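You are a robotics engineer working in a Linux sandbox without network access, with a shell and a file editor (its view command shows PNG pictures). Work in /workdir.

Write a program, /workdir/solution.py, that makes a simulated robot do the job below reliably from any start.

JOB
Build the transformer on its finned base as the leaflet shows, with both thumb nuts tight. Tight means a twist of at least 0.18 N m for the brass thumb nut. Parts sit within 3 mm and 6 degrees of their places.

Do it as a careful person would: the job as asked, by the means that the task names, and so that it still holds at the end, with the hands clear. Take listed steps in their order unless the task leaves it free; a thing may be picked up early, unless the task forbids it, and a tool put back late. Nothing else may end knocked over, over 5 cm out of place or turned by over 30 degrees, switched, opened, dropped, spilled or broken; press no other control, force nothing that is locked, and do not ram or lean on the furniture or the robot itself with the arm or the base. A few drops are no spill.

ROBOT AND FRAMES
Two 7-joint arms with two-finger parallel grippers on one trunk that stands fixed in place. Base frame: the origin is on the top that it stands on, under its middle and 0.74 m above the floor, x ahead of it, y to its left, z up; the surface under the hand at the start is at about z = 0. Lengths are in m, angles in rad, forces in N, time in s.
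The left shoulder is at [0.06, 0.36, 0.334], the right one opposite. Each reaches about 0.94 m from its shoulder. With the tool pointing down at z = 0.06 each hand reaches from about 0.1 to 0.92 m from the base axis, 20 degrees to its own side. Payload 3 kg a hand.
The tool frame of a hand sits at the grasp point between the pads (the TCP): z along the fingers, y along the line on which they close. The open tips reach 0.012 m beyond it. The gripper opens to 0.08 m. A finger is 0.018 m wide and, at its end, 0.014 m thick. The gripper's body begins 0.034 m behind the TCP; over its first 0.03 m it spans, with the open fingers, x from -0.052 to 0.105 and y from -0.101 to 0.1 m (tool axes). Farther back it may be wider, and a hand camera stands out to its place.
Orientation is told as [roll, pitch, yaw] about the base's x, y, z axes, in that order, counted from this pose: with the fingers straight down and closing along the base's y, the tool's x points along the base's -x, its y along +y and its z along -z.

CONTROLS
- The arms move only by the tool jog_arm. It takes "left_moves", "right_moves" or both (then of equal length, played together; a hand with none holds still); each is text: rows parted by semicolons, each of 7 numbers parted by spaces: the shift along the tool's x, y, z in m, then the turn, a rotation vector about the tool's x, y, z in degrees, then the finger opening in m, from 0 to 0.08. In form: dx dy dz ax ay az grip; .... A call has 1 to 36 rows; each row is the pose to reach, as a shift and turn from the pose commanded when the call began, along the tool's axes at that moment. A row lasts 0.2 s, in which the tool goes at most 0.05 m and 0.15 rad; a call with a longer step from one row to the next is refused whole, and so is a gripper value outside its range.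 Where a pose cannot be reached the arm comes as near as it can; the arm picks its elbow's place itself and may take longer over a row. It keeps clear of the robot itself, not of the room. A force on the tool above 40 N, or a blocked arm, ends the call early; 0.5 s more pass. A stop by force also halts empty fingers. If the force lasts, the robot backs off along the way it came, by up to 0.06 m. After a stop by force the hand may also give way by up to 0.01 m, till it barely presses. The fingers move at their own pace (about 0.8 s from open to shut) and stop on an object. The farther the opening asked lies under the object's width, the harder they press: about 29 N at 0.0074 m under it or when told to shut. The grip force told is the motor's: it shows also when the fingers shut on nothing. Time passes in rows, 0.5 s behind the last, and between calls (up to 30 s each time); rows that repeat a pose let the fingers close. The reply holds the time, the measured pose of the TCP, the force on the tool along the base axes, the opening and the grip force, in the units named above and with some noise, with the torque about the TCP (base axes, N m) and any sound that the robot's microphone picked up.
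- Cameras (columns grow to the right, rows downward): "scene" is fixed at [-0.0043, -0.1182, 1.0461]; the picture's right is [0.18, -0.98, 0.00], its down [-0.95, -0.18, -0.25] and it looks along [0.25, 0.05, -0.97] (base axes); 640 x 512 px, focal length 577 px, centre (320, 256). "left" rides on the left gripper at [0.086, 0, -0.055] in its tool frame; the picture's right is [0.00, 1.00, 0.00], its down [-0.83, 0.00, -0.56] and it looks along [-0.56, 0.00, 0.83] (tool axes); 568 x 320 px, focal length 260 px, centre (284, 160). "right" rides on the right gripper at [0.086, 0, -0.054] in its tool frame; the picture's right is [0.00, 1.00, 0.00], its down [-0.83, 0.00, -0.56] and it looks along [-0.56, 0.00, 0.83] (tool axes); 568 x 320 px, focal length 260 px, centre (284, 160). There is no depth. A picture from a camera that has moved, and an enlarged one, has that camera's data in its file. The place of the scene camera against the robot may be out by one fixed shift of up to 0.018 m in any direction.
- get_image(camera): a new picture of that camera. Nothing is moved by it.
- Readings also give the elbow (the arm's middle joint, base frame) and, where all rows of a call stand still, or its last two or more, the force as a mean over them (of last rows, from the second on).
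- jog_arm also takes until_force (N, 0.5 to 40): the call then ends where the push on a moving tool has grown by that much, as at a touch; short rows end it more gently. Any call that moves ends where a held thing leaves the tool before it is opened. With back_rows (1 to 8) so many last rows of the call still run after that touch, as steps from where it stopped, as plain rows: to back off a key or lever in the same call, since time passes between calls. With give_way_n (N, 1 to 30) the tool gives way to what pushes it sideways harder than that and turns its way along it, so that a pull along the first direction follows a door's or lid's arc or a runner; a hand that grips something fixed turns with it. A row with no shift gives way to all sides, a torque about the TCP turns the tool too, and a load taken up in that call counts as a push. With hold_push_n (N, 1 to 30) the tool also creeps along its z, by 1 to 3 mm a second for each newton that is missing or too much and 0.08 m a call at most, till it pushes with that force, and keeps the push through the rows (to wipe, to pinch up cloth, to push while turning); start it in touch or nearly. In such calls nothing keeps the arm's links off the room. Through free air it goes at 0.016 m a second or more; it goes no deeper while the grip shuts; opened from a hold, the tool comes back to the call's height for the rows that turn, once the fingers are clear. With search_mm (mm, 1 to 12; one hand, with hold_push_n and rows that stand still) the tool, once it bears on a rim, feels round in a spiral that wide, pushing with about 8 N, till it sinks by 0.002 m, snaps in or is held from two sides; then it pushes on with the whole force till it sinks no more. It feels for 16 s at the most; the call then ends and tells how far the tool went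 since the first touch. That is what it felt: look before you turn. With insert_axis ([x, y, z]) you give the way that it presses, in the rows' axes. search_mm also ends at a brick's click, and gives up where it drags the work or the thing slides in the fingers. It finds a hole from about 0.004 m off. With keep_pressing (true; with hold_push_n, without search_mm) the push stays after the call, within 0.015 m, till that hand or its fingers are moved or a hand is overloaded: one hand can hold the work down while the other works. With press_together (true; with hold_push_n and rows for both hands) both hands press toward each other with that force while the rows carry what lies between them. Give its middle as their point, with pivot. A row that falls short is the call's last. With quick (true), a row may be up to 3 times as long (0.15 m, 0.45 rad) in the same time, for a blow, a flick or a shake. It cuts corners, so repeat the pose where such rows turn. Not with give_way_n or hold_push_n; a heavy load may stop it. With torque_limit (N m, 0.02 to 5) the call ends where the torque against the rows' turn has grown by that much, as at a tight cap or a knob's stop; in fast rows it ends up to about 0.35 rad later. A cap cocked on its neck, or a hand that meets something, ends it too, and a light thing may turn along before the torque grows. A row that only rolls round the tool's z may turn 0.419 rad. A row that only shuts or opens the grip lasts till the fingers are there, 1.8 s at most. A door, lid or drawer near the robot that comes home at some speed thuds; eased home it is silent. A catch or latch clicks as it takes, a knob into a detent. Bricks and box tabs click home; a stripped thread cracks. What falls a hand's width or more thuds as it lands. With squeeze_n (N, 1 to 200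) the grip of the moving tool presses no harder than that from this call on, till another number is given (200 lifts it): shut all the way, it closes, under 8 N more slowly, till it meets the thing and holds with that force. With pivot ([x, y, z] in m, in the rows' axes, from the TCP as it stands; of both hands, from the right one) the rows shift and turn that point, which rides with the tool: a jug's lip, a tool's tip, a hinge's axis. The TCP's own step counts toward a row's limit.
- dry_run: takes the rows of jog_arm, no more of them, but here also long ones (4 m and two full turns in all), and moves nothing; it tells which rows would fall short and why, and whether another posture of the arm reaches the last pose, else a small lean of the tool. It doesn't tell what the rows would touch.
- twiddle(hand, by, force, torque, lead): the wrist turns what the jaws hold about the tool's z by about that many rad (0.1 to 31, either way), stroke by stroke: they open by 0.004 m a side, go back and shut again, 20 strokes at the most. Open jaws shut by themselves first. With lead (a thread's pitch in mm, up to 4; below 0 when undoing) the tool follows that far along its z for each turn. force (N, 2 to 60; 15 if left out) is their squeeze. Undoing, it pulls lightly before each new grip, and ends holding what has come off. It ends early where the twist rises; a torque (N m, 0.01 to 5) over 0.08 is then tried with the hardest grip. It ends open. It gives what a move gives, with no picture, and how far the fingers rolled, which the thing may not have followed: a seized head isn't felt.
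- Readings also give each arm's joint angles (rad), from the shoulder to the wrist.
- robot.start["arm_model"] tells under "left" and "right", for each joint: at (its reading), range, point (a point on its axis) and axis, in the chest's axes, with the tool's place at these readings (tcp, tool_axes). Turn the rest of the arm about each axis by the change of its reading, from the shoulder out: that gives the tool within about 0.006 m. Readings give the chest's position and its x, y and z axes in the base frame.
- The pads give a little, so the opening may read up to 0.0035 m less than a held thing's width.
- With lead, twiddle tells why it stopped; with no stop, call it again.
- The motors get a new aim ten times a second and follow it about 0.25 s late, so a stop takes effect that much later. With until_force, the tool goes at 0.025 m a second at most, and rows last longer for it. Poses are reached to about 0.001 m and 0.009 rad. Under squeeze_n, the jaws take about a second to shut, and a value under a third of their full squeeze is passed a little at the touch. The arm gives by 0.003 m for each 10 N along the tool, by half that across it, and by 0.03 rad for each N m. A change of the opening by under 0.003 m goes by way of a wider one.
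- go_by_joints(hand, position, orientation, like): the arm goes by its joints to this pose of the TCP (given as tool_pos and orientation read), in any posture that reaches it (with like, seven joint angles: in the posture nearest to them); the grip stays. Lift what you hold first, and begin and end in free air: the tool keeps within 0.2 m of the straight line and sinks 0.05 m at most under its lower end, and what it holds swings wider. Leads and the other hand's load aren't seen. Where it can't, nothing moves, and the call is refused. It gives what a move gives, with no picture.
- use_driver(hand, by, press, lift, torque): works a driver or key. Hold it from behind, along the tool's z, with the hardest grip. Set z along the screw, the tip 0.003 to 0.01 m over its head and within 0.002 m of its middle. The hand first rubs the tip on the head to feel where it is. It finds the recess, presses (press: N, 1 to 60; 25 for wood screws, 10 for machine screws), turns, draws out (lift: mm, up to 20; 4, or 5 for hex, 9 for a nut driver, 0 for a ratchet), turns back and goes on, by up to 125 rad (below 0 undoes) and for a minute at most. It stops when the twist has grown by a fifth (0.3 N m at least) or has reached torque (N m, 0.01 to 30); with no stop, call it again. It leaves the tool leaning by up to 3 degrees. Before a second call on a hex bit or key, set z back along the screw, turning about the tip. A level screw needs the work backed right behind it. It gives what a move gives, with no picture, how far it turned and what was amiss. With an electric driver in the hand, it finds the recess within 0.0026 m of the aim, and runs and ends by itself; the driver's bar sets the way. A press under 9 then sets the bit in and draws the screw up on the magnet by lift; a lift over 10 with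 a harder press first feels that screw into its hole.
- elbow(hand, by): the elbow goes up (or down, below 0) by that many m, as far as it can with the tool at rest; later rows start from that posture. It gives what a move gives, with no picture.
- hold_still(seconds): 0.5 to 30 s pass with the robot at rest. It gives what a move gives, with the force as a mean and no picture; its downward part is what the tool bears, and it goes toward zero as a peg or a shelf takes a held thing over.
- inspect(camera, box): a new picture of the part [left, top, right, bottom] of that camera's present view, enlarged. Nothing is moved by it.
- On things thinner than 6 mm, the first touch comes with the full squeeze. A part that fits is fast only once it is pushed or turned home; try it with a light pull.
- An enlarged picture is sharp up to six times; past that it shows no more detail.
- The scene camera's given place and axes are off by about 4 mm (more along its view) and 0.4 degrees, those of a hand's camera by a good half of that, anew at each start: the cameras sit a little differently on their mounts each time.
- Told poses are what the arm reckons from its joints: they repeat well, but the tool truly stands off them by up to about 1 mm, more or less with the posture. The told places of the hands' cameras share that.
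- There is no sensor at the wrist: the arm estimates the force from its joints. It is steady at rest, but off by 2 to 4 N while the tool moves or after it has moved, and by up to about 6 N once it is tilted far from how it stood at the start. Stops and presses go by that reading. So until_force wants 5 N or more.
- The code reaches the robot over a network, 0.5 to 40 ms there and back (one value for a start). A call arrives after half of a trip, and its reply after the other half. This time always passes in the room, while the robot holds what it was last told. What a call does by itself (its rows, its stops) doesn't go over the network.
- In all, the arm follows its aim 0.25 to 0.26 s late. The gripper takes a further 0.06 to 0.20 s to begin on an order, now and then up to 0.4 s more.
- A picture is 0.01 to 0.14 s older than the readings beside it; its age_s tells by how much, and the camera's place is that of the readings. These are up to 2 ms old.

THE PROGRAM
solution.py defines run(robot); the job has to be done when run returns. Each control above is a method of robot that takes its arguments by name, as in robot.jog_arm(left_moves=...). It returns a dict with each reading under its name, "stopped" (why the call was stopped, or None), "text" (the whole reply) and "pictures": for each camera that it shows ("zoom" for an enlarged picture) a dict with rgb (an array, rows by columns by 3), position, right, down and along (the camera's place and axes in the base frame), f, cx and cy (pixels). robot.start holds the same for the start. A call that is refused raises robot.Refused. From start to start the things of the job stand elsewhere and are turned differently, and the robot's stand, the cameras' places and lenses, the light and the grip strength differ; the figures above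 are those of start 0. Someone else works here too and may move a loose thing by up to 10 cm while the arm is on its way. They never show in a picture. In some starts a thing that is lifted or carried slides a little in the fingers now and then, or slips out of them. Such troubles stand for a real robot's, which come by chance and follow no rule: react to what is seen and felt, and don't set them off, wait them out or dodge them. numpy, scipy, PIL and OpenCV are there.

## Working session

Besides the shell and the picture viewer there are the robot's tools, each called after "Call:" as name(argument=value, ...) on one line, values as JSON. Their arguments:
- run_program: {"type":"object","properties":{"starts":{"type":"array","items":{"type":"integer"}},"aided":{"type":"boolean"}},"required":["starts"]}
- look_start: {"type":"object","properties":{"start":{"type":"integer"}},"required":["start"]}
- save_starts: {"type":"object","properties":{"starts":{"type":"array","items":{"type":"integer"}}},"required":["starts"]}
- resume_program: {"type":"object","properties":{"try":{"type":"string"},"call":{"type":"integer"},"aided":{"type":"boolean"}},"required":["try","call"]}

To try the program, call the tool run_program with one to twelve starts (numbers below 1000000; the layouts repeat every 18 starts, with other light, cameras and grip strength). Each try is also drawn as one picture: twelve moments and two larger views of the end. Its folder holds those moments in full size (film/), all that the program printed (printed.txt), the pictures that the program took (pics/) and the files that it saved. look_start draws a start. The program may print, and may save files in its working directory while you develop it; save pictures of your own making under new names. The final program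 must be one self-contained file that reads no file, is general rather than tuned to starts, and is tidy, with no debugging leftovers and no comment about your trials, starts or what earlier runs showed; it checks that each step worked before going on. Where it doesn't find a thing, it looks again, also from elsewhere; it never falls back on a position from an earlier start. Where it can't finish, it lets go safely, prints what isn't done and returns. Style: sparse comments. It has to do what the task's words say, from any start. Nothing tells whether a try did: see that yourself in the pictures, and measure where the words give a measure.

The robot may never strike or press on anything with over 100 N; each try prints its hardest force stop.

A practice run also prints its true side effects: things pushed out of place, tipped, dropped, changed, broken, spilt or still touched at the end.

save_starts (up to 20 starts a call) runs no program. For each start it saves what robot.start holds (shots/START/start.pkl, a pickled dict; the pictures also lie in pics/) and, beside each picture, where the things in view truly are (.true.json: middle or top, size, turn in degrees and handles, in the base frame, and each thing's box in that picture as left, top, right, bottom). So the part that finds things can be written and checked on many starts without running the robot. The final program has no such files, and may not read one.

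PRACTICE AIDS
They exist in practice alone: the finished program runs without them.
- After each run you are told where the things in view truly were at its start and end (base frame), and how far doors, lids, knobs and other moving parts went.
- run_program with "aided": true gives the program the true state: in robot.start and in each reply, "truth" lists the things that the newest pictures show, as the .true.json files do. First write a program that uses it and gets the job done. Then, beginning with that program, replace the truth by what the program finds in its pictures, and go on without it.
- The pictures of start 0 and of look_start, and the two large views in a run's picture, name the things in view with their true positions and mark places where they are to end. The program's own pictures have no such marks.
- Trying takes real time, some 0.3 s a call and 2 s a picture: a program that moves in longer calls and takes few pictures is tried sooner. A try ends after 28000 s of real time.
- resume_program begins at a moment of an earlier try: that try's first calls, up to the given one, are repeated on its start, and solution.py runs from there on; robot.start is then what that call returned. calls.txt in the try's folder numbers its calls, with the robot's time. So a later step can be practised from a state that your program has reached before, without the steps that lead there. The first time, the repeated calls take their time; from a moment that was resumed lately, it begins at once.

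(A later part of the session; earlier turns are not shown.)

```bash
cd /workdir && cat mk.sh && wc -l src/*.py && cat my/dev.py my/p1.py && ls runs 2>/dev/null | tail -5; ls
```

```text
#!/bin/bash
cd /workdir; cat src/[a-z]_*.py "$@" > solution.py; python3 -m py_compile solution.py && python3 -c "import solution"; rm -rf go.txt dev.txt fits.pkl __pycache__
  233 src/a_kin.py
  274 src/b_vis.py
  270 src/c_mot.py
  147 src/d_find.py
  194 src/e_cell.py
  317 src/f_plan.py
  435 src/g_job.py
 1870 total


# ======== development harness
import pickle as _pk, os as _os, time as _time, sys as _sys
import warnings as _w; _w.simplefilter('ignore')
np.set_printoptions(precision=2, suppress=True, linewidth=200)
_GO = open('go.txt', 'w'); _LOG = open('dev.txt', 'w'); _N = [0]; _CALLS = [0]; _NOW = [0]; _CELL = [None]
def _p(*a):
    print('[%d %.0fs]' % (_CALLS[0], _NOW[0]), *a, file=_LOG); _LOG.flush()
def _show(T): return '[%.1f %.1f %.1f|%.1f %.1f %.1f]' % (*T[:3, 3] * 1e3, *np.degrees(Rotation.from_matrix(T[:3, :3]).as_euler('xyz')))
def _overlay(v, shape, T, screens, tag):
    im = v.rgb[:, :, ::-1].copy()
    p, uv, n, vg = v.edges(shape, T, screens)
    if len(p):
        vg = vg * v.pixels_per_m(T[:3, 3]); off, st = v.find_edges(uv, n, 3 + vg); off = np.maximum(abs(off) - vg, 0)
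        for (a, b), o, s in zip(uv, off, st): cv2.circle(im, (int(a * 16), int(b * 16)), 12, (255, 0, 255) if abs(o) < 1 and s > 4.5 else (0, 0, 255), -1, cv2.LINE_AA, 4)
    cv2.putText(im, '%d %s' % (_N[0], tag), (4, 14), 0, .45, (0, 255, 255), 1)
    cv2.imwrite('ov_%03d.jpg' % _N[0], im, [1, 88])
_fit = fit; _FITS = open('fits.pkl', 'wb')
_view = Arm.view
def _view2(self, *a):
    v = _view(self, *a); v.call = _CALLS[0]; return v
Arm.view = _view2
_jog = Arm.jog
def _jog2(self, target, *a, **k):
    self._target = target
    return _jog(self, target, *a, **k)
Arm.jog = _jog2
def fit(views, shape, T, spread, screens=(), *a, **k):
    r = _fit(views, shape, T, spread, screens, *a, **k)
    who = _sys._getframe(1).f_code.co_name
    if who != 'recognise':
        _N[0] += 1
        _p('  fit#%d' % _N[0], who, shape.name, 'share %.2f' % r[1], 'n', len(views[-1].edges(shape, r[0], screens)[0]), 'd', _show(inv(T) @ r[0]), ('mount ' + _show(r[2])) if len(views) > 1 else '')
        _overlay(views[-1], shape, r[0], screens, who + ' ' + shape.name)
        _pk.dump(dict(n=_N[0], who=who, shape=shape.name, T=T, spread=spread, screens=screens, a=a, k=k, r=r, views=[(cv2.imencode('.png', v.rgb)[1], v.f, v.centre, v.holder, v.camera, v.screens) for v in views]), _FITS); _FITS.flush()
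    return r
_rec = recognise
def recognise(view, shape, spot, *a, **k):
    T = _rec(view, shape, spot, *a, **k); _N[0] += 1
    _p('  recognise#%d' % _N[0], shape.name, spot.round(3) * 1e3, None if T is None else _show(T))
    _overlay(view, shape, shift(z=9) if T is None else T, (), 'rec ' + shape.name)
    v = view
    _pk.dump(dict(n=_N[0], who='recognise', shape=shape.name, spot=spot, a=a, k=k, r=T, hidden=cv2.imencode('.png', v.hidden.astype(np.uint8))[1], views=[(cv2.imencode('.png', v.rgb)[1], v.f, v.centre, v.holder, v.camera, v.screens)]), _FITS); _FITS.flush()
    return T
_act = Arm.act
def _act2(self, control, **k):
    try: r = _act(self, control, **k)
    except Exception as e:
        _p(self.side, control, 'REFUSED', e, 'q', self.q, 'like', np.array(k.get('like', 0)), 'from', _show(self.T), 'to', np.array(k.get('position', 0)) * 1e3, np.degrees(k.get('orientation', 0))); raise
    _NOW[0] = r['time']
    if control == 'go_by_joints': print('GO', self.side, *np.round(k['like'], 2), '|', *np.round(self.q - k['like'], 2), file=_GO); _GO.flush()
    extra = {a: b for a, b in k.items() if not a.endswith('_moves') and a not in ('hand', 'position', 'orientation', 'like')}
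    if 'roll' == _sys._getframe(1).f_code.co_name and ';' not in k[self.side + '_moves'] and not r['stopped'] and 'crack' not in r['text']: return r
    if control != 'go_by_joints' or r['stopped'] or np.abs(self.q - k['like']).max() > .2:
        _p(self.side, control, _sys._getframe(3).f_code.co_name + '<' + _sys._getframe(4).f_code.co_name, extra or '', 'p', (self.T[:3, 3] * 1e3).round(1), ('err ' + _show(shift(*-self._target[:3, 3]) @ self.T @ inv(pose(self._target[:3, :3])))) if control == 'jog_arm' and hasattr(self, '_target') else '', 'w %.1f' % (self.width * 1e3), 'ff', r[self.side + '_finger_force'], 'F', np.array(r[self.side + '_force']), 'q', self.q, (r['stopped'] or '')[:110], 'SHORT' if 'out of reach' in r['text'] else '')
    if control not in ('jog_arm', 'go_by_joints', 'twiddle') or (r['stopped'] and 'until_force' not in k) or 'out of reach' in r['text'] or 'ound' in r['text'].replace('round', '') or 'crack' in r['text']: _p('TEXT', ' | '.join(l for l in r['text'].split('\n') if not l.startswith(('left_', 'right_', 'chest'))))
    return r
Arm.act = _act2
def _trace(cls, name, after=None):
    f = getattr(cls, name)
    def g(self, *a, **k):
        t = _time.process_time()
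        _p('>>', name, *[getattr(x, 'name', getattr(x, 'side', '')) for x in a])
        try: r = f(self, *a, **k)
        except Trouble as e:
            _p('!!', name, e); raise
        if after: _p('<<', name, after(self, r, *a), 'cpu %.1f' % (_time.process_time() - t))
        return r
    setattr(cls, name, g)
_trace(Planner, 'plan', lambda s, r, *a: (r.arm.side, _show(r.thing.T), 'tool', _show(r.thing.T @ r.G @ pose(TOOL_DOWN)), r.run_up, float(round(r.merit, 2)), 'least', s.least_ease, r.slide, None if r.place is None else (_show(r.place.thing.T), 'tool', _show(r.place.thing.T @ r.G @ pose(TOOL_DOWN)))))
_trace(Cell, 'calibrate', lambda s, r, arm: _show(inv(arm.nominal_mount) @ arm.mount) + ' base ' + _show(s.base.T))
for _n in ('reach_for', 'drag', 'pick', 'insert', 'lay_down', 'verify', 'run_down', 'wring', 'recover', 'hand_at', 'retake', 'find_on_base'):
    if hasattr(Builder, _n): _trace(Builder, _n)
_press = Arm.press
def _press2(self, *a, **k):
    self._target = self.T
    return _press(self, *a, **k)
Arm.press = _press2
class _Counting:
    def __init__(self, robot): self._r = robot
    def __getattr__(self, n):
        v = getattr(self._r, n)
        if n in ('start', 'Refused'): return v
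        def f(**k):
            r = v(**k)
            _CALLS[0] += 1
            return r
        return f
def _save_state(b, name):
    c = b.cell
    ix = list(STOCK)
    _pk.dump(dict(call=_CALLS[0], leaflet=c.leaflet, heading=c.heading, things=[(ix.index(t.shape), t.T) for t in c.things], built=[(STEPS.index(k), t.T) for k, t in c.built.items()],
                  arms=[(a.mount, a.calibrated, a.grip, None if a.load is None else ix.index(a.load.shape), a.in_hand) for a in c.arms],
                  start={k: v for k, v in c.robot.start.items() if k != 'truth'}), open(name + '.pkl', 'wb'))
    _p('STATE', name, _CALLS[0])
def _load_state(robot, path):
    s = _pk.load(open(path, 'rb')); ix = list(STOCK)
    class R(_Counting):
        start = {**s['start'], **{k: v for k, v in robot.start.items() if k != 'pictures'}}
    b = Builder(R(robot)); c = b.cell; _CALLS[0] = s['call']
    c.leaflet = s['leaflet']; c.heading = s.get('heading', c.heading); c.things = [Thing(ix[i], T) for i, T in s['things']]; c.built = {STEPS[i]: Thing(STEPS[i].shape, T) for i, T in s['built']}
    for a, (m, cal, g, l, ih) in zip(c.arms, s['arms']):
        a.mount, a.calibrated, a.grip, a.load, a.in_hand = m, cal, g, None if l is None else Thing(ix[l], EYE), ih
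    return b
import threading as _th
def _dog():
    t0 = _time.time()
    while True:
        _time.sleep(5)
        if _time.process_time() > 1500 or _time.time() - t0 > 6000:
            print('WATCHDOG', file=_LOG); _LOG.flush(); _os._exit(3)
_th.Thread(target=_dog, daemon=True).start()

def _truth(b, side='left'):
    r = b.cell.robot.get_image(camera=side)
    return ' '.join('%s %s %.1f' % (t['name'][-4:], np.round(np.array(t['centre']) * 1e3, 1), t['yaw']) for t in r.get('truth', []) if 'nut' in t['name'] or 'base' in t['name'] or 'bar' in t['name'])
_carry = Builder.carry_out; _K = [0]
def _carry2(self, step, finish):
    _save_state(self, 'state%d' % _K[0]); _K[0] += 1
    return _carry(self, step, finish)
Builder.carry_out = _carry2
_run = run
def run(robot):
    _run(_Counting(robot))
045_start108
045_start109
045_start110
045_start49
046_start100
data
mk.sh
my
ov.sh
pics
runs
shots
solution.py
src
src_old1
src_old2
src_old3
src_old4
src_old5
start0
```

```bash
cd /workdir && cat src/g_job.py
```

```text
# ---------------------------------------------------------------- the job

TIGHT = 0.18
LOOSE_GAP, OVERRUN, HOME = 0.0006, 0.0004, 0.0025
# The pads slide on the knurl before the base turns on the table: lightly squeezed, they only bring the nut home.
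FULL_SQUEEZE, LIGHT_SQUEEZE, TIGHTENING_SQUEEZE = 200, 13, 29
DESCENT = THREAD / (2 * PI)


def between_pads(shape, in_hand, G):
    """Where a part comes to lie when the pads close on it: squared up and in the middle."""
    x, _, z = apply(in_hand, shape.middle)
    T = inv(G)
    return shift(*([x, 0, z] - apply(T, shape.middle))) @ T


def dragged(part):
    """The ways in which the base may have been turned along with a part on it."""
    pivot = shift(*part.T[:2, 3])
    return [pivot @ spin(z=-a) @ inv(pivot) for a in np.arange(0, .3, .04)]


def plateau(readings, count=8):
    return np.convolve(readings, np.ones(count) / count, 'valid').max() if len(readings) >= count else 0.0


class Builder:
    def __init__(self, robot):
        self.cell = Cell(robot)
        self.planner = Planner(self.cell)

    # ---- taking and laying down

    def reach_for(self, grasp):
        """Brings the open hand round the thing, unless that turns out to lie otherwise than planned."""
        cell, arm, thing, G = self.cell, grasp.arm, grasp.thing, grasp.G
        self.planner.tried.append((arm, thing.T @ G))
        arm.go(grasp.path())
        arm.grip = grasp.opening
        cell.observe(arm)
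        if thing not in cell.things or not cell.identify(arm, thing):
            return False
        if hand_gap(thing.T @ G, grasp.opening, cell.obstacles(thing)) < 0:
            return False
        arm.move(back(thing.T @ G, .035))
        cell.refit(arm, thing)
        arm.move(back(thing.T @ G, .018), .01)
        arm.feel_to(thing.T @ G)
        return True

    def pick(self, grasp):
        arm = grasp.arm
        self.grab(arm, grasp.thing, grasp.G)
        self.cell.things.remove(grasp.thing)
        arm.expect_free(arm.jog(shift(z=.006) @ back(arm.T, grasp.run_up - .006), .02))
        self.planner.tried.clear()
        self.check_load(arm)
        if grasp.place:
            self.lay_down(grasp.place)

    def drag(self, grasp):
        arm, thing = grasp.arm, grasp.thing
        if not arm.jog(shift(z=-.009) @ arm.T, .001, until_force=5)['stopped']:
            raise Trouble(f'the {thing.shape.name} is not under the fingers')
        before = shift(z=-.002) @ arm.T
        arm.jog(before, .001)
        arm.jog(shift(*grasp.slide) @ before, .005, until_force=18)
        thing.T = shift(*(arm.T - before)[:2, 3]) @ thing.T
        arm.jog(shift(z=.012) @ arm.T, .004)
        arm.grip = .06
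        arm.jog(back(arm.T, .05), .02)
        self.cell.identify(arm, thing)

    def grab(self, arm, thing, G):
        in_hand = inv(arm.T) @ thing.T
        arm.set_grip(0, squeeze_n=FULL_SQUEEZE)
        if not -.005 < arm.width - span(thing.shape, G) < .002:
            raise Trouble(f'the {thing.shape.name} is not in the grip')
        arm.load, arm.in_hand = thing, between_pads(thing.shape, in_hand, G)

    def check_load(self, arm, view=None):
        """Measures how the held part sits between the pads."""
        shape = arm.load.shape
        if view is None:
            view = self.cell.look(arm, apply(arm.T @ arm.in_hand, shape.corners + SIGNS * .006))
        best = (None, 0)
        for slide, swing in ((0, 0), (-.003, 0), (.004, 0), (0, .15), (0, -.15), (.008, 0), (.004, .3), (.004, -.3)):
            guess = view.holder @ shift(z=slide) @ spin(y=swing) @ arm.in_hand
            stiffness = play(.002, (.05, .05, .001)) if shape.round else play(.002, (.008, .09, .008), arm.in_hand)
            T, share, _ = fit([view], shape, guess, stiffness, [(B, half + .001) for B, half in self.cell.screens()])
            if share > best[1]:
                best = (T, share)
            if best[1] > .8:
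                break
        if best[1] < .5 or arm.width < .004:
            raise Trouble(f'the {shape.name} is not seen in the grip')
        arm.in_hand = inv(view.holder) @ best[0]

    def let_go(self, arm):
        arm.load = None
        arm.set_grip(arm.width + .014)

    def lay_down(self, place):
        cell, arm, thing = self.cell, place.arm, place.arm.load
        arm.go(place.path())
        try:
            self.check_load(arm)
        except Trouble:
            if arm.width < .004:
                raise
        T = shift(z=.012) @ place.thing.T @ inv(arm.in_hand)
        arm.move(shift(z=max(0, .008 - headroom(T, arm.width))) @ T)
        depth = min(apply(arm.T @ arm.in_hand, thing.shape.points)[:, 2].min() + .002, headroom(arm.T, arm.width + .014) - .002)
        arm.jog(shift(z=-depth) @ arm.T, .002, until_force=6)
        thing.T = place.rest
        self.let_go(arm)
        cell.things.append(thing)
        arm.jog(shift(z=.01) @ back(arm.T, place.run_up), .02)
        cell.identify(arm, thing)

    # ---- seating

    def sight(self, arm, seat):
        """How far the held part's corners are from their seat, by one picture that shows both."""
        cell, corners = self.cell, arm.load.shape.corners
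        view = cell.look(arm, np.vstack([apply(cell.base.T, BASE.corners * [1, 1, 0] + PLATE_TOP * UP),
                                         apply(arm.T @ arm.in_hand, corners)]))
        cell.refit(arm, cell.base, view)
        self.check_load(arm, view)
        return apply(view.holder @ arm.in_hand, corners) - apply(cell.base.T @ seat, corners)

    def line_up(self, arm, seat, height):
        for attempt in range(4):
            arm.move(shift(z=height + .0025 * (3 - attempt)) @ self.cell.base.T @ seat @ inv(arm.in_hand), .015)
            if np.abs(self.sight(arm, seat)[:, :2]).max() < .0009:
                break

    def insert(self, arm, step):
        """Pushes the held part into its seat, and tells where on the base it then is."""
        cell = self.cell
        seat = self.planner.best_seat(arm, step, arm.in_hand)[0]
        if seat is None:
            raise Trouble('the seat is out of reach with this grip')
        arm.go(self.planner.seat_path(step, seat, arm.in_hand))
        cell.observe(arm)
        if not cell.known(BASE):
            raise Trouble('the base has been moved')
        cell.refit(arm, cell.base, reach=.006)
        self.check_load(arm)
        for attempt in range(3):
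            self.line_up(arm, seat, step.entry + .003)
            arm.jog(shift(z=step.entry - .006) @ cell.base.T @ seat @ inv(arm.in_hand), .002, until_force=6)
            arm.press(np.clip(arm.squeeze / 3, 7, 12), 4 + int(step.entry / .003), give_way_n=2)
            left = self.sight(arm, seat)[:, 2]
            _p('LEFT', left * 1e3)
            if step.shape is NUT and step.entry - .005 < left.min() and left.max() < step.entry - .0007:
                return shift(z=left.mean()) @ seat
            if step.shape is not NUT and left.max() < min(.002 + .002 * attempt, step.entry - .003):
                return seat
            arm.jog(shift(z=step.entry + .008 - left.min()) @ arm.T, .004)
        raise Trouble('it does not go in')

    def set_in(self, arm, step):
        part = Thing(step.shape, self.insert(arm, step))
        self.cell.built[step], arm.load = part, None
        if step.shape is NUT:
            self.stroke(arm, part, min(arm.roll_room()[1], 4))
            arm.move(self.centre_on(arm, step, .001), .01, .002)
        else:
            self.let_go(arm)
            arm.move(shift(z=.05) @ arm.T, .02, .008)

    def locate(self, arm, part, stiffness, rises=(0,)):
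        """Where a part truly sits on the base, or None if it is not seen near its seat."""
        cell = self.cell
        view = cell.look(arm, cell.base.corners)
        cell.refit(arm, cell.base, view, changes=dragged(part))
        fits = [fit([view], part.shape, cell.base.T @ shift(z=rise) @ part.T, stiffness, cell.screens(part)) for rise in rises]
        T, share, _ = max(fits, key=lambda f: f[1])
        return inv(cell.base.T) @ T if share > .55 else None

    def find_on_base(self, arm, step):
        """Looks for a part in or over its seat from other sides; one that is not there counts as lost."""
        cell, part = self.cell, self.cell.built[step]
        for yaw in (0, -1.2, 1.2):
            if cell.face_base(arm, yaw, .35):
                T = self.locate(arm, part, play(.004, .2), np.linspace(0, step.entry, 4) + step.seat[2, 3] - part.T[2, 3])
                _p('FOUND', None if T is None else _show(inv(step.seat) @ T))
                if T is not None:
                    return T
        del cell.built[step]
        raise Trouble('it is not in its place')

    def retake(self, arm, step, T):
        """Lifts a part that sits badly off the base again."""
        cell = self.cell
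        thing = Thing(step.shape, cell.base.T @ T)
        grasps = [S @ step.grasp for S in step.shape.symmetries if (T @ S)[2, :3] @ step.seat[2, :3] > .8]
        G = next((G for G in grasps if arm.posture([shift(z=step.high) @ thing.T @ G, thing.T @ G]) is not None), None)
        if G is None:
            raise Trouble('it sits badly and is out of reach')
        arm.go([shift(z=step.high) @ thing.T @ G, thing.T @ G])
        arm.grip = span(step.shape, G) + .016
        arm.move(back(thing.T @ G, .025))
        arm.feel_to(thing.T @ G)
        self.grab(arm, thing, G)
        del cell.built[step]
        arm.expect_free(arm.jog(shift(z=step.high) @ arm.T, .005, give_way_n=2))

    def verify(self, step):
        arm, part = self.nearest_arm(), self.cell.built[step]
        T = self.locate(arm, part, play(.003, .05))
        self.withdraw(arm)
        _p('VERIFY', None if T is None else _show(inv(part.T) @ T))
        if T is None or not same_pose(step.shape, T, part.T, .0035, .06):
            T = self.find_on_base(arm, step)
        if not same_pose(step.shape, T, part.T, .0035, .06):
            self.retake(arm, step, T)
            raise Trouble('it did not sit in its place')

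    def nearest_arm(self):
        return min(self.cell.arms, key=lambda arm: np.linalg.norm(arm.T[:3, 3] - self.cell.base.middle) + (not arm.calibrated))

    def withdraw(self, arm):
        if arm.T[2, 3] < STUD_TOP + .055:
            arm.move(shift(z=STUD_TOP + .06 - arm.T[2, 3]) @ arm.T, .02, .01)

    # ---- the nuts

    def gauge(self, arm, step):
        """Measures how high a nut stands on its stud."""
        nut = self.cell.built[step]
        T = self.locate(arm, nut, play((.0003, .0003, .0015), (.01, .01, .001)), (0, -.0015))
        if T is None:
            raise Trouble('the nut is not seen on its stud')
        height = T[2, 3] - step.seat[2, 3]
        _p('NUT', _show(inv(step.seat) @ T))
        nut.T = shift(z=height) @ step.seat
        return height

    def centre_on(self, arm, step, above=0.0):
        point = apply(self.cell.base.T @ self.cell.built[step].T, step.grasp[:3, 3]) + above * UP
        return pose(turn(righting(-arm.T[:3, 2])) @ arm.T[:3, :3], point)

    def hand_at(self, step):
        """An arm with its open hand round a nut that is on its stud."""
        cell, arm, in_hand = self.cell, self.nearest_arm(), inv(step.grasp)
        if np.linalg.norm((self.centre_on(arm, step) - arm.T)[:3, 3]) < .006:
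            return arm
        options = {arm: self.planner.best_seat(arm, step, in_hand) for arm in cell.arms if arm.calibrated}
        arm = max(options, key=lambda arm: options[arm][1] * (1 + arm.busy))
        if options[arm][0] is None:
            raise Trouble('the nut is out of reach')
        path = self.planner.seat_path(step, options[arm][0], in_hand)
        arm.go(path)
        if self.locate(arm, cell.built[step], play(.001, .02), (0, -.002)) is None:
            T = self.find_on_base(arm, step)
            if not same_pose(NUT, shift(z=(step.seat - T)[2, 3]) @ T, step.seat, .003, .15):
                self.retake(arm, step, T)
                raise Trouble('the nut was not on its stud')
            cell.built[step].T = shift(z=(T - step.seat)[2, 3]) @ step.seat
            arm.go(path)
        arm.grip = NUT.size[0] + .02
        self.gauge(arm, step)
        arm.move(self.centre_on(arm, step, .02))
        arm.feel_to(self.centre_on(arm, step))
        return arm

    def stroke(self, arm, nut, angle):
        arm.roll(angle, angle * DESCENT)
        nut.T = shift(z=-angle * DESCENT) @ nut.T
        self.let_go(arm)

    def run_down(self, arm, step, gap):
        """Spins a nut down its stud till it stands so high above the bar; below zero, till the pads slide on it."""
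        starts, turned, goal = [], 0.0, np.inf
        for _ in range(80):
            arm.roll(arm.roll_room()[0])
            height = self.gauge(arm, step)
            if goal - turned > 2 * PI:
                starts.append(height + turned * DESCENT)
                goal = (np.median(starts[-3:]) - gap) / DESCENT
            if goal - turned < .3:
                return
            arm.move(self.centre_on(arm, step))
            angle = min(arm.roll_room()[1], goal - turned)
            if angle < .25 or starts[-1] - starts[0] > .004:
                break
            arm.set_grip(0, squeeze_n=LIGHT_SQUEEZE)
            self.stroke(arm, self.cell.built[step], angle)
            turned += angle
            if goal - turned < .3:
                return
        raise Trouble('the nut does not go down')

    def wring(self, arm, step):
        """Turns a nut that is home till the pads slide on it, and tells the twist that it took."""
        cell = self.cell
        behind, ahead = arm.roll_room()
        arm.roll(max(behind, min(0, ahead - 3.2)) + .3)
        idle = np.mean([arm.roll(-.02) for _ in range(15)])
        if abs(self.gauge(arm, step)) > HOME:
            return 0.0
        arm.move(self.centre_on(arm, step))
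        arm.set_grip(0, squeeze_n=TIGHTENING_SQUEEZE)
        heading, readings, changes = cell.heading, [], dragged(cell.built[step])
        for _ in range(min(8, int(arm.roll_room()[1] / .27))):
            readings += [arm.roll(.03, .00001) - idle for _ in range(9)]
            cell.refit(arm, cell.base, changes=changes)
            _p('TWIST', np.array(readings[-9:]), plateau(readings), np.degrees(np.arccos(min(1, heading @ cell.heading))))
            if plateau(readings[:-9]) >= TIGHT or heading @ cell.heading < np.cos(.1):
                break
        for _ in range(min(8, int(arm.roll_room()[1] / .15))):
            if heading @ cell.heading < np.cos(.05) or plateau(readings) > 1.7 * TIGHT:
                break
            arm.roll(.15)
            cell.refit(arm, cell.base, changes=changes)
        self.let_go(arm)
        return plateau(readings)

    def run_on(self, step):
        """Leaves a little play under the first nut, which would otherwise lever the bar up."""
        arm = self.hand_at(step)
        self.run_down(arm, step, LOOSE_GAP)
        self.withdraw(arm)

    def tighten(self, step):
        arm = self.hand_at(step)
        for _ in range(3):
            self.run_down(arm, step, -OVERRUN)
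            twist = self.wring(arm, step)
            _p('WRUNG', twist)
            if twist >= TIGHT:
                return self.withdraw(arm)
        raise Trouble(f'the twist came to only {twist:.2f} N m')

    def confirm(self, step):
        """Makes sure that a nut is still down on the bar now that the other one presses on it too."""
        arm = self.hand_at(step)
        if abs(self.gauge(arm, step)) > HOME:
            return self.tighten(step)
        self.withdraw(arm)

    # ---- the order of things

    def advance(self, step):
        """Does what is next to bring a part to its seat."""
        cell = self.cell
        arm = next((arm for arm in cell.arms if arm.load), None)
        if arm is not None and same_pose(step.shape, inv(step.grasp), arm.in_hand, .01, .3):
            return self.set_in(arm, step)
        if arm is not None:
            return self.lay_down(self.planner.spare_place(arm))
        cell.survey((step.shape,))
        if not cell.known(step.shape):
            raise Trouble('it was not found')
        grasp = self.planner.plan(step)
        if not grasp.arm.calibrated:
            cell.calibrate(grasp.arm)
        elif self.reach_for(grasp):
            (self.pick if grasp.slide is None else self.drag)(grasp)

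    def recover(self, step, lay_aside):
        """Takes the hands up, and notes what has left them."""
        cell = self.cell
        for arm in cell.arms:
            if arm.load and arm.width < .004:
                arm.load = None
                if cell.known(BASE) and np.linalg.norm((arm.T - cell.base.T @ step.seat)[:2, 3]) < .03:
                    cell.built[step] = Thing(step.shape, step.seat)
            if arm.busy:
                if not arm.load:
                    arm.set_grip(max(arm.width + .012, .04))
                way = UP if arm.load or arm.T[2, 2] < -.97 else unit(.2 * UP - arm.T[:3, 2])
                if arm.T[2, 3] < .16:
                    arm.jog(shift(*way * (.17 - arm.T[2, 3])) @ arm.T, .02)
                cell.observe(arm)
            if arm.load and lay_aside:
                self.lay_down(self.planner.spare_place(arm))

    def carry_out(self, step, finish):
        cell, troubles, unsettled = self.cell, 0, False
        for _ in range(40):
            try:
                if unsettled:
                    unsettled = False
                    self.recover(step, troubles % 3 == 0)
                if troubles >= 9:
                    break
                cell.survey((BASE,))
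                if not cell.known(BASE):
                    raise Trouble('the base was not found')
                if step in cell.built:
                    return finish(step)
                self.advance(step)
            except (Trouble, cell.robot.Refused) as trouble:
                print(f'{step.name}: {trouble}')
                troubles, unsettled = troubles + 1, troubles < 11
        raise Trouble('it took too many tries')

    def start(self):
        arms = self.cell.arms
        arms[0].act('jog_arm', **{arm.side + '_moves': arm.rows(shift(z=.1) @ arm.T, .03) for arm in arms})
        self.cell.survey()

    def tasks(self):
        *stack, first, second = STEPS
        return ([(f'seat the {step.name}', step, self.verify) for step in stack] + [('put on the first nut', first, self.run_on)]
                + [(f'tighten the {step.name}', step, self.tighten) for step in (second, first)]
                + [('check the clamp', second, self.confirm)])

    def stand_clear(self):
        for arm in self.cell.arms:
            try:
                if arm.load:
                    self.lay_down(self.planner.spare_place(arm))
                arm.park()
            except (Trouble, self.cell.robot.Refused) as trouble:
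                print(f'while standing clear: {trouble}')


def run(robot):
    builder = Builder(robot)
    tasks = builder.tasks()
    try:
        builder.start()
        while tasks:
            builder.carry_out(*tasks[0][1:])
            tasks.pop(0)
        print('The transformer is built and both nuts are tight.')
    except (Trouble, robot.Refused) as trouble:
        print(f'Stopped because {trouble}. Not done: {", ".join(name for name, _, _ in tasks)}.')
    builder.stand_clear()
```

```bash
cd /workdir && ./mk.sh my/dev.py my/p1.py && cat src/f_plan.py
```

```text
# ---------------------------------------------------------------- planning

class Step:
    """A part, its seat on the base, the height at which it first meets its guide, and the grasp that suits the seat."""

    def __init__(self, name, shape, bottom, entry, height, offset=0.0, pitch=0.0, x=0.0, rest=0):
        self.name, self.shape, self.entry = name, shape, entry
        self.seat = shift(x, 0, bottom) @ shape.rests[rest]
        self.seats = [self.seat @ S for S in shape.symmetries if S[2, 2] > 0]
        self.grasp = inv(self.seat) @ tool_pose((x - offset, 0, bottom + height), 0, pitch)
        self.high = STUD_TOP + .03 - bottom


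TABLE_FRICTION = 0.7
SHARES = np.linspace(.1, 1, 10)[:, None]
COIL_SEAT, BAR_SEAT = PLATE_TOP + YOKE, PLATE_TOP + 2 * CORE_HEIGHT
STEPS = [Step('lower core', CORE, PLATE_TOP, .0067, .032, .002, -.21),
         Step('yellow coil', YELLOW, COIL_SEAT, .0226, .0145, .0135),
         Step('blue coil', BLUE, COIL_SEAT + .017, .0056, .023),
         Step('upper core', CORE, PLATE_TOP + CORE_HEIGHT, .0214, .034, rest=1),
         Step('clamp bar', BAR, BAR_SEAT, .018, .0145),
         Step('first nut', NUT, BAR_SEAT + .01, .008, .015, x=STUDS[0]),
         Step('second nut', NUT, BAR_SEAT + .01, .008, .015, x=STUDS[1])]


def span(shape, G):
    return np.abs(G[:3, 1]) @ shape.size if not (shape.round and abs(G[2, 1]) < .5) else shape.size[0]


def back(T, distance):
    return T @ shift(z=-distance)


def tip_height(T, opening):
    return apply(T, SIGNS * [.009, opening / 2 + .012, .012])[:, 2].min()


def headroom(T, opening):
    """How far the hand is above the table; its body has to keep farther off than the fingertips."""
    balls = hand_balls(opening)
    return min(tip_height(T, opening), (apply(T, balls[:, :3])[:, 2] - balls[:, 3] - .003 * (balls[:, 2] < -.03)).min())


def side_grasps(thing):
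    """Poses of the tool, in the thing's frame, that have the pads flat on two opposite faces, each with its awkwardness."""
    shape, R = thing.shape, thing.T[:3, :3]
    if not shape.round:
        lines = list(R.T)
    elif abs(R[2, 2]) > .99:
        lines = [R @ [np.cos(a), np.sin(a), 0] for a in np.arange(6) * PI / 6]
    else:
        lines = [R[:, 2], unit(np.cross(R[:, 2], UP))]
    for y in [s * line for line in lines for s in (1, -1) if abs(line[2]) < .45]:
        z = unit(y[2] * y - UP)
        centre = pose(np.c_[np.cross(y, z), y, z], thing.middle)
        width = span(shape, inv(thing.T) @ centre)
        length, _, top = np.abs(apply(inv(centre) @ thing.T, shape.points)).max(0)
        offsets = [0, -.005, .005] + ([] if length < .018 else [.011 - length, length - .011])
        for offset in offsets if width < .067 else []:
            for pitch in (0, -.25, -.45, -.6, .3, .55, .75, .9, 1.05):
                T = centre @ shift(offset, 0, .01 - top) @ spin(y=pitch)
                rise = max(0, .0025 - headroom(T, width + .012))
                if tip_height(T, width) + rise < thing.corners[:, 2].max() - .006:
                    yield inv(thing.T) @ shift(z=rise) @ T, abs(offset) * 12 + abs(pitch) * .3 + rise * 25


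def turns(step, thing):
    """Rotations that set the thing the way up that the step needs or, from upside down, halfway there."""
    ups = np.unique(np.round([(thing.T @ S)[:3, :3] @ step.seat[2, :3] for S in step.shape.symmetries], 5), axis=0)
    highest = ups[:, 2].max()
    if highest < -.8:
        ups = [s * axis for axis in thing.T[:3, :2].T for s in (1, -1)]
    return [righting(up) for up in ups if up[2] > highest - .3]


def release_pose(thing, G, rotation):
    """How to let go of a thing so that it settles turned by a rotation: the cost, its pose then, and its pose at rest."""
    shape, angle = thing.shape, np.linalg.norm(rotation)
    leans = np.arange(0, 1.3, .05)
    poses = [shape.grounded(pose(turn(unit(rotation) * (angle - lean))) @ shift(*-thing.middle) @ thing.T) for lean in leans]
    heights = np.array([apply(T, shape.balance)[2] for T in poses])
    toppling = max(.1, leans[np.argmax(np.diff(heights, append=0) < 0)])
    options = []
    for lean, T in zip(leans[leans < min(.82 * toppling, angle) + .01], poses):
        drop = max(0, .002 - headroom(T @ G, span(shape, G) + .014))
        options.append(((.7 * lean + 35 * drop) / toppling + 10 * heights[0], lean, shift(z=drop) @ T))
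    cost, _, T = min(options)
    return cost, T, poses[0]


class Grasp:
    """An arm, the tool's pose in a thing's frame, the opening, and how far behind it the approach begins."""

    def __init__(self, arm, thing, G, opening, run_up, merit):
        self.arm, self.thing, self.G, self.opening, self.run_up, self.merit = arm, thing, G, opening, run_up, merit
        self.rest = thing.T     # where the thing settles, if it is let go in this grasp
        self.place = None       # the grasp as it is where the thing is to be laid down first
        self.slide = None       # how the thing is to be drawn over the table instead

    def path(self):
        T = self.thing.T @ self.G
        onward = [] if self.slide is None else [shift(*self.slide / 2) @ T, shift(*self.slide) @ T]
        return [back(T, self.run_up), back(T, self.run_up / 2), T, *onward]


def stays_clear(thing, shifts, boxes, gap):
    """Whether a thing that is shifted in some ways keeps a gap from all boxes, or at least the gap that it has."""
    points = apply(thing.T, np.vstack([thing.shape.points, thing.shape.edges[::5, :3]]))
    return box_distance(points + shifts[:, None], boxes).min() > min(gap, box_distance(points, boxes).min() - .001)


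class Planner:
    def __init__(self, cell):
        self.cell, self.tried, self.least_ease = cell, [], 0.0

    def approach(self, arm, thing, G, opening, boxes):
        """The grasp with its run-up, if the hand can get there and has not failed there already."""
        T = thing.T @ G
        if any(who is arm and alike(T, other, .12) for who, other in self.tried):
            return None
        gap = min(hand_gap(back(T, d), opening, boxes + POST) for d in (0, .015, .03, .05))
        for run_up in (.14, .1, .06) if gap > .003 else ():
            grasp = Grasp(arm, thing, G, opening, run_up, min(gap, .015) * 40 + run_up * 3)
            if hand_gap(back(T, run_up), OPEN, boxes + POST) > .008:
                ease = arm.postures(grasp.path(), boxes)[1].max(initial=0)
                if ease > self.least_ease:
                    grasp.merit += ease
                    return grasp
        return None

    def try_grasp(self, arm, thing, G, boxes):
        T, width = thing.T @ G, span(thing.shape, G)
        wide, narrow = np.minimum(OPEN, width + np.array([.024, .012]))
        opening = wide if hand_gap(T, wide, boxes + POST) > .005 else narrow
        lift = .006 * UP - np.arange(.01, .07, .01)[:, None] * T[:3, 2]
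        if (headroom(T, narrow) < .0015 or hand_gap(T, opening, thing.shape.boxes(thing.T)) < .002
                or not stays_clear(thing, lift, boxes + POST, .002)):
            return None
        grasp = self.approach(arm, thing, G, opening, boxes)
        if grasp:
            grasp.merit += (opening - width) * 10
        return grasp

    def seat_path(self, step, seat, in_hand):
        T = self.cell.base.T @ seat @ inv(in_hand)
        path = [shift(z=step.high) @ T, shift(z=step.high / 2) @ T, T]
        return path + [T @ spin(z=a) for a in np.arange(.5, 2.1, .5)] if step.shape.round else path

    def best_seat(self, arm, step, in_hand):
        """The best of the seat's equal turns for this arm, with its ease."""
        boxes = self.cell.furniture() + POST + [t.shape.hull(t.T) for t in self.cell.things if t.shape is not BASE]
        best = (None, 0)
        for seat in step.seats:
            path = self.seat_path(step, seat, in_hand)
            gap = min(hand_gap(T, .06, boxes) for T in path)
            ease = arm.postures(path, boxes)[1] if gap > .004 else []
            if len(ease) and ease.max() * min(gap / .02, 1) > best[1]:
                best = (seat, ease.max() * min(gap / .02, 1))
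        return best

    def direct_grasps(self, step, thing, boxes, seat_ease):
        for S in step.shape.symmetries:
            G = S @ step.grasp
            if (thing.T @ S)[2, :3] @ step.seat[2, :3] > .65 and abs((thing.T @ G)[2, 1]) < .25:
                for arm, ease in seat_ease.items():
                    grasp = self.try_grasp(arm, thing, G, boxes) if ease else None
                    if grasp:
                        grasp.merit += ease + .25 * arm.busy
                        yield grasp

    def room(self, thing, points):
        feet = [box(shift(*arm.kin.shoulder[:2]), (-.1, -.1, 0), (.1, .1, .3)) for arm in self.cell.arms]
        return box_distance(points, self.cell.obstacles(thing) + POST + feet) - np.linalg.norm(thing.shape.size) / 2

    def free_places(self, thing, *teams):
        """Level poses on open table: first those that are roomy, near, and handy for some arm of each team."""
        grid = np.array([(x, y, .01) for x in np.arange(.2, .5, .04) for y in np.arange(-.45, .46, .05)])
        room = self.room(thing, grid)
        merit = np.minimum(room, .08) * 6 - np.linalg.norm(grid - thing.middle, axis=1) * .3 - np.linalg.norm(grid - [.34, 0, 0], axis=1) * .5
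        for team in teams:
            reach = np.linalg.norm([(grid - arm.kin.shoulder)[:, :2] for arm in team], axis=2)
            merit -= 10 * np.maximum(np.abs(reach - .565) - .195, 0).min(0)
        best = [i for i in np.argsort(-merit) if room[i] > .015][:12]
        return [flat(*grid[i, :2], yaw) for i in best for yaw in np.arange(8) * PI / 4]

    def transfers(self, thing, rotations, boxes, count):
        """The best grasps with which the thing can be laid down turned, each with its poses when let go and at rest."""
        options = []
        for G, awkward in side_grasps(thing):
            cost, release, rest = min((release_pose(thing, G, r) for r in rotations), key=lambda o: o[0])
            if cost < 3.5:
                options.append((awkward + cost, G, release, rest))
        found = []
        for cost, G, release, rest in sorted(options, key=lambda o: o[0]):
            for grasp in filter(None, (self.try_grasp(arm, thing, G, boxes) for arm in self.cell.arms)):
                grasp.merit += .15 * grasp.arm.busy - 1.5 * cost
                found.append((grasp, release, rest))
            if len(found) >= count:
                break
        return sorted(found, key=lambda f: -f[0].merit)

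    def prospect(self, step, thing, boxes, seat_ease):
        """The merit of the best way to go on with a thing that has been laid somewhere, or None."""
        rotations = turns(step, thing)
        if np.linalg.norm(rotations[0]) < .1:
            onward = self.direct_grasps(step, thing, boxes, seat_ease)
        else:
            onward = [grasp for grasp, _, _ in self.transfers(thing, rotations, boxes, 1)]
        return max((grasp.merit for grasp in onward), default=None)

    def best_place(self, step, grasp, release, rest, boxes, seat_ease):
        shape, options = grasp.thing.shape, []
        for T in self.free_places(grasp.thing, [grasp.arm], [arm for arm in seat_ease if seat_ease[arm]]):
            there = self.try_grasp(grasp.arm, Thing(shape, T @ release), grasp.G, boxes)
            merit = there and self.prospect(step, Thing(shape, T @ rest), boxes, seat_ease)
            if merit is not None:
                there.merit, there.rest = there.merit + merit, T @ rest
                options.append(there)
            if len(options) > 4:
                break
        return max(options, key=lambda g: g.merit, default=None)

    def relay(self, step, thing, seat_ease):
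        """A grasp for laying the thing down elsewhere, turned the right way up if that can be done."""
        boxes = self.cell.obstacles(thing)
        for rotations in (turns(step, thing), [np.zeros(3)]):
            for grasp, release, rest in self.transfers(thing, rotations, boxes, 12)[:6]:
                grasp.place = self.best_place(step, grasp, release, rest, boxes, seat_ease)
                if grasp.place:
                    return grasp
        return None

    def touches(self, thing, boxes):
        """Poses in which the shut fingertips rest on the thing's top, the most upright ones that can be had."""
        top, found = thing.corners[:, 2].max(), []
        faces = [(T, half) for T, half in thing.shape.boxes(thing.T) if is_level(T) and apply(T, SIGNS * half)[:, 2].max() > top - .001]
        points = {tuple(p[:2].round(3)) for T, half in faces for p in apply(T, SIGNS * np.clip(half - .006, 0, .047))}
        for pitch in (0, -.25, .3, .55, .8):
            for x, y in sorted(points):
                for yaw in np.arange(12) * PI / 6:
                    T = tool_pose((x, y, top + .003), yaw, pitch) @ shift(.009 * np.sign(pitch), 0, -.012)
                    if headroom(T, 0) > .006:
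                        found += filter(None, (self.approach(arm, thing, inv(thing.T) @ T, 0.0, boxes) for arm in self.cell.arms))
            if len(found) > 8:
                break
        return found

    def slide_merit(self, grasp, slide):
        """A thing that is pressed too near its leading edge tips, and a tall one follows only lengthwise."""
        thing = grasp.thing
        pressed = apply(thing.T @ grasp.G, (0, 0, .012))
        bearing = (pressed + TABLE_FRICTION * pressed[2] * unit(slide)) * [1, 1, 0]
        T, half = thing.shape.hull(thing.T)
        outside = box_distance(bearing + .005 * UP, [(T, half - .005)]).clip(0)
        crosswise = np.abs(unit(slide) @ T[:3, :3])[half < T[2, 3] - .001].sum()
        return grasp.merit - 150 * outside - 3 * crosswise - 3 * np.linalg.norm(slide)

    def can_slide(self, grasp, slide, boxes):
        grasp.slide, T = slide, grasp.thing.T @ grasp.G
        sweep = [shift(*s) @ T for s in SHARES * slide] + [back(shift(*slide) @ T, d) for d in (.02, .04, .06)]
        return (min(hand_gap(P, 0, boxes + POST) for P in sweep) > .005
                and grasp.arm.postures(grasp.path() + sweep[-1:], boxes)[1].max(initial=0) > self.least_ease)

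    def draw_out(self, step, thing, seat_ease):
        """A touch with a slide that brings a hemmed-in thing to where it can be grasped."""
        boxes = self.cell.obstacles(thing)
        edge = unit(min(thing.T[:3, :3].T, key=lambda axis: abs(axis[2])) * [1, 1, 0])
        slides = np.array([d * turn(a * UP) @ edge for a in np.arange(16) * PI / 8 for d in (.04, .08, .13)])
        ends = thing.middle + slides
        gains = np.minimum(self.room(thing, ends), .04) * 3 - np.linalg.norm(ends - [.32, 0, 0], axis=1)
        ranked = np.argsort(np.linalg.norm(slides, axis=1) * .5 - gains)
        clear = [(slides[i], gains[i]) for i in ranked if stays_clear(thing, SHARES * slides[i], boxes + POST, .012)]
        touches, options = self.touches(thing, boxes), []
        for slide, gain in clear[:30]:
            touches.sort(key=lambda grasp: -self.slide_merit(grasp, slide))
            grasp = next((grasp for grasp in touches[:16] if self.can_slide(grasp, slide, boxes)), None)
            if grasp:
                there = Thing(thing.shape, shift(*slide) @ thing.T)
                onward = [*self.direct_grasps(step, there, boxes, seat_ease)] or [g for g, _, _ in self.transfers(there, [np.zeros(3)], boxes, 1)]
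                options += [(g.merit + self.slide_merit(grasp, slide) + 6 * gain, grasp, slide) for g in onward[:1]]
        _, grasp, slide = max(options, key=lambda option: option[0], default=(0, None, None))
        if grasp:
            grasp.slide = slide
        return grasp

    def spare_place(self, arm):
        """Where the held thing can be laid down the way up that it was taken."""
        thing, self.least_ease = arm.load, 0.0
        rest = thing.shape.grounded(shift(*-thing.middle) @ thing.T)
        for drop in (0, .005, .015):
            for T in self.free_places(thing, [arm]):
                place = self.try_grasp(arm, Thing(thing.shape, shift(z=drop) @ T @ rest), inv(arm.in_hand), self.cell.obstacles())
                if place:
                    place.rest = T @ rest
                    return place
        raise Trouble(f'no room to lay the {thing.shape.name} down')

    def plan(self, step):
        """The next grasp for a step. Going by way of another place is better than straining the arm."""
        cell = self.cell
        seat_ease = {arm: self.best_seat(arm, step, inv(step.grasp))[1] for arm in cell.arms}
        if not any(seat_ease.values()):
            raise Trouble('its seat is out of reach')
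        things = sorted(cell.known(step.shape), key=lambda thing: np.linalg.norm(turns(step, thing)[0]) + len(turns(step, thing)) // 4)
        for self.least_ease in (.4, .15, 0.0):
            direct = [grasp for thing in things for grasp in self.direct_grasps(step, thing, cell.obstacles(thing), seat_ease)]
            if direct:
                return max(direct, key=lambda grasp: grasp.merit)
            for way in (self.relay, self.draw_out)[:1 + (self.least_ease < .3)]:
                for thing in things:
                    grasp = way(step, thing, seat_ease)
                    if grasp:
                        return grasp
        self.tried.clear()
        raise Trouble('no way to take hold of it')
```

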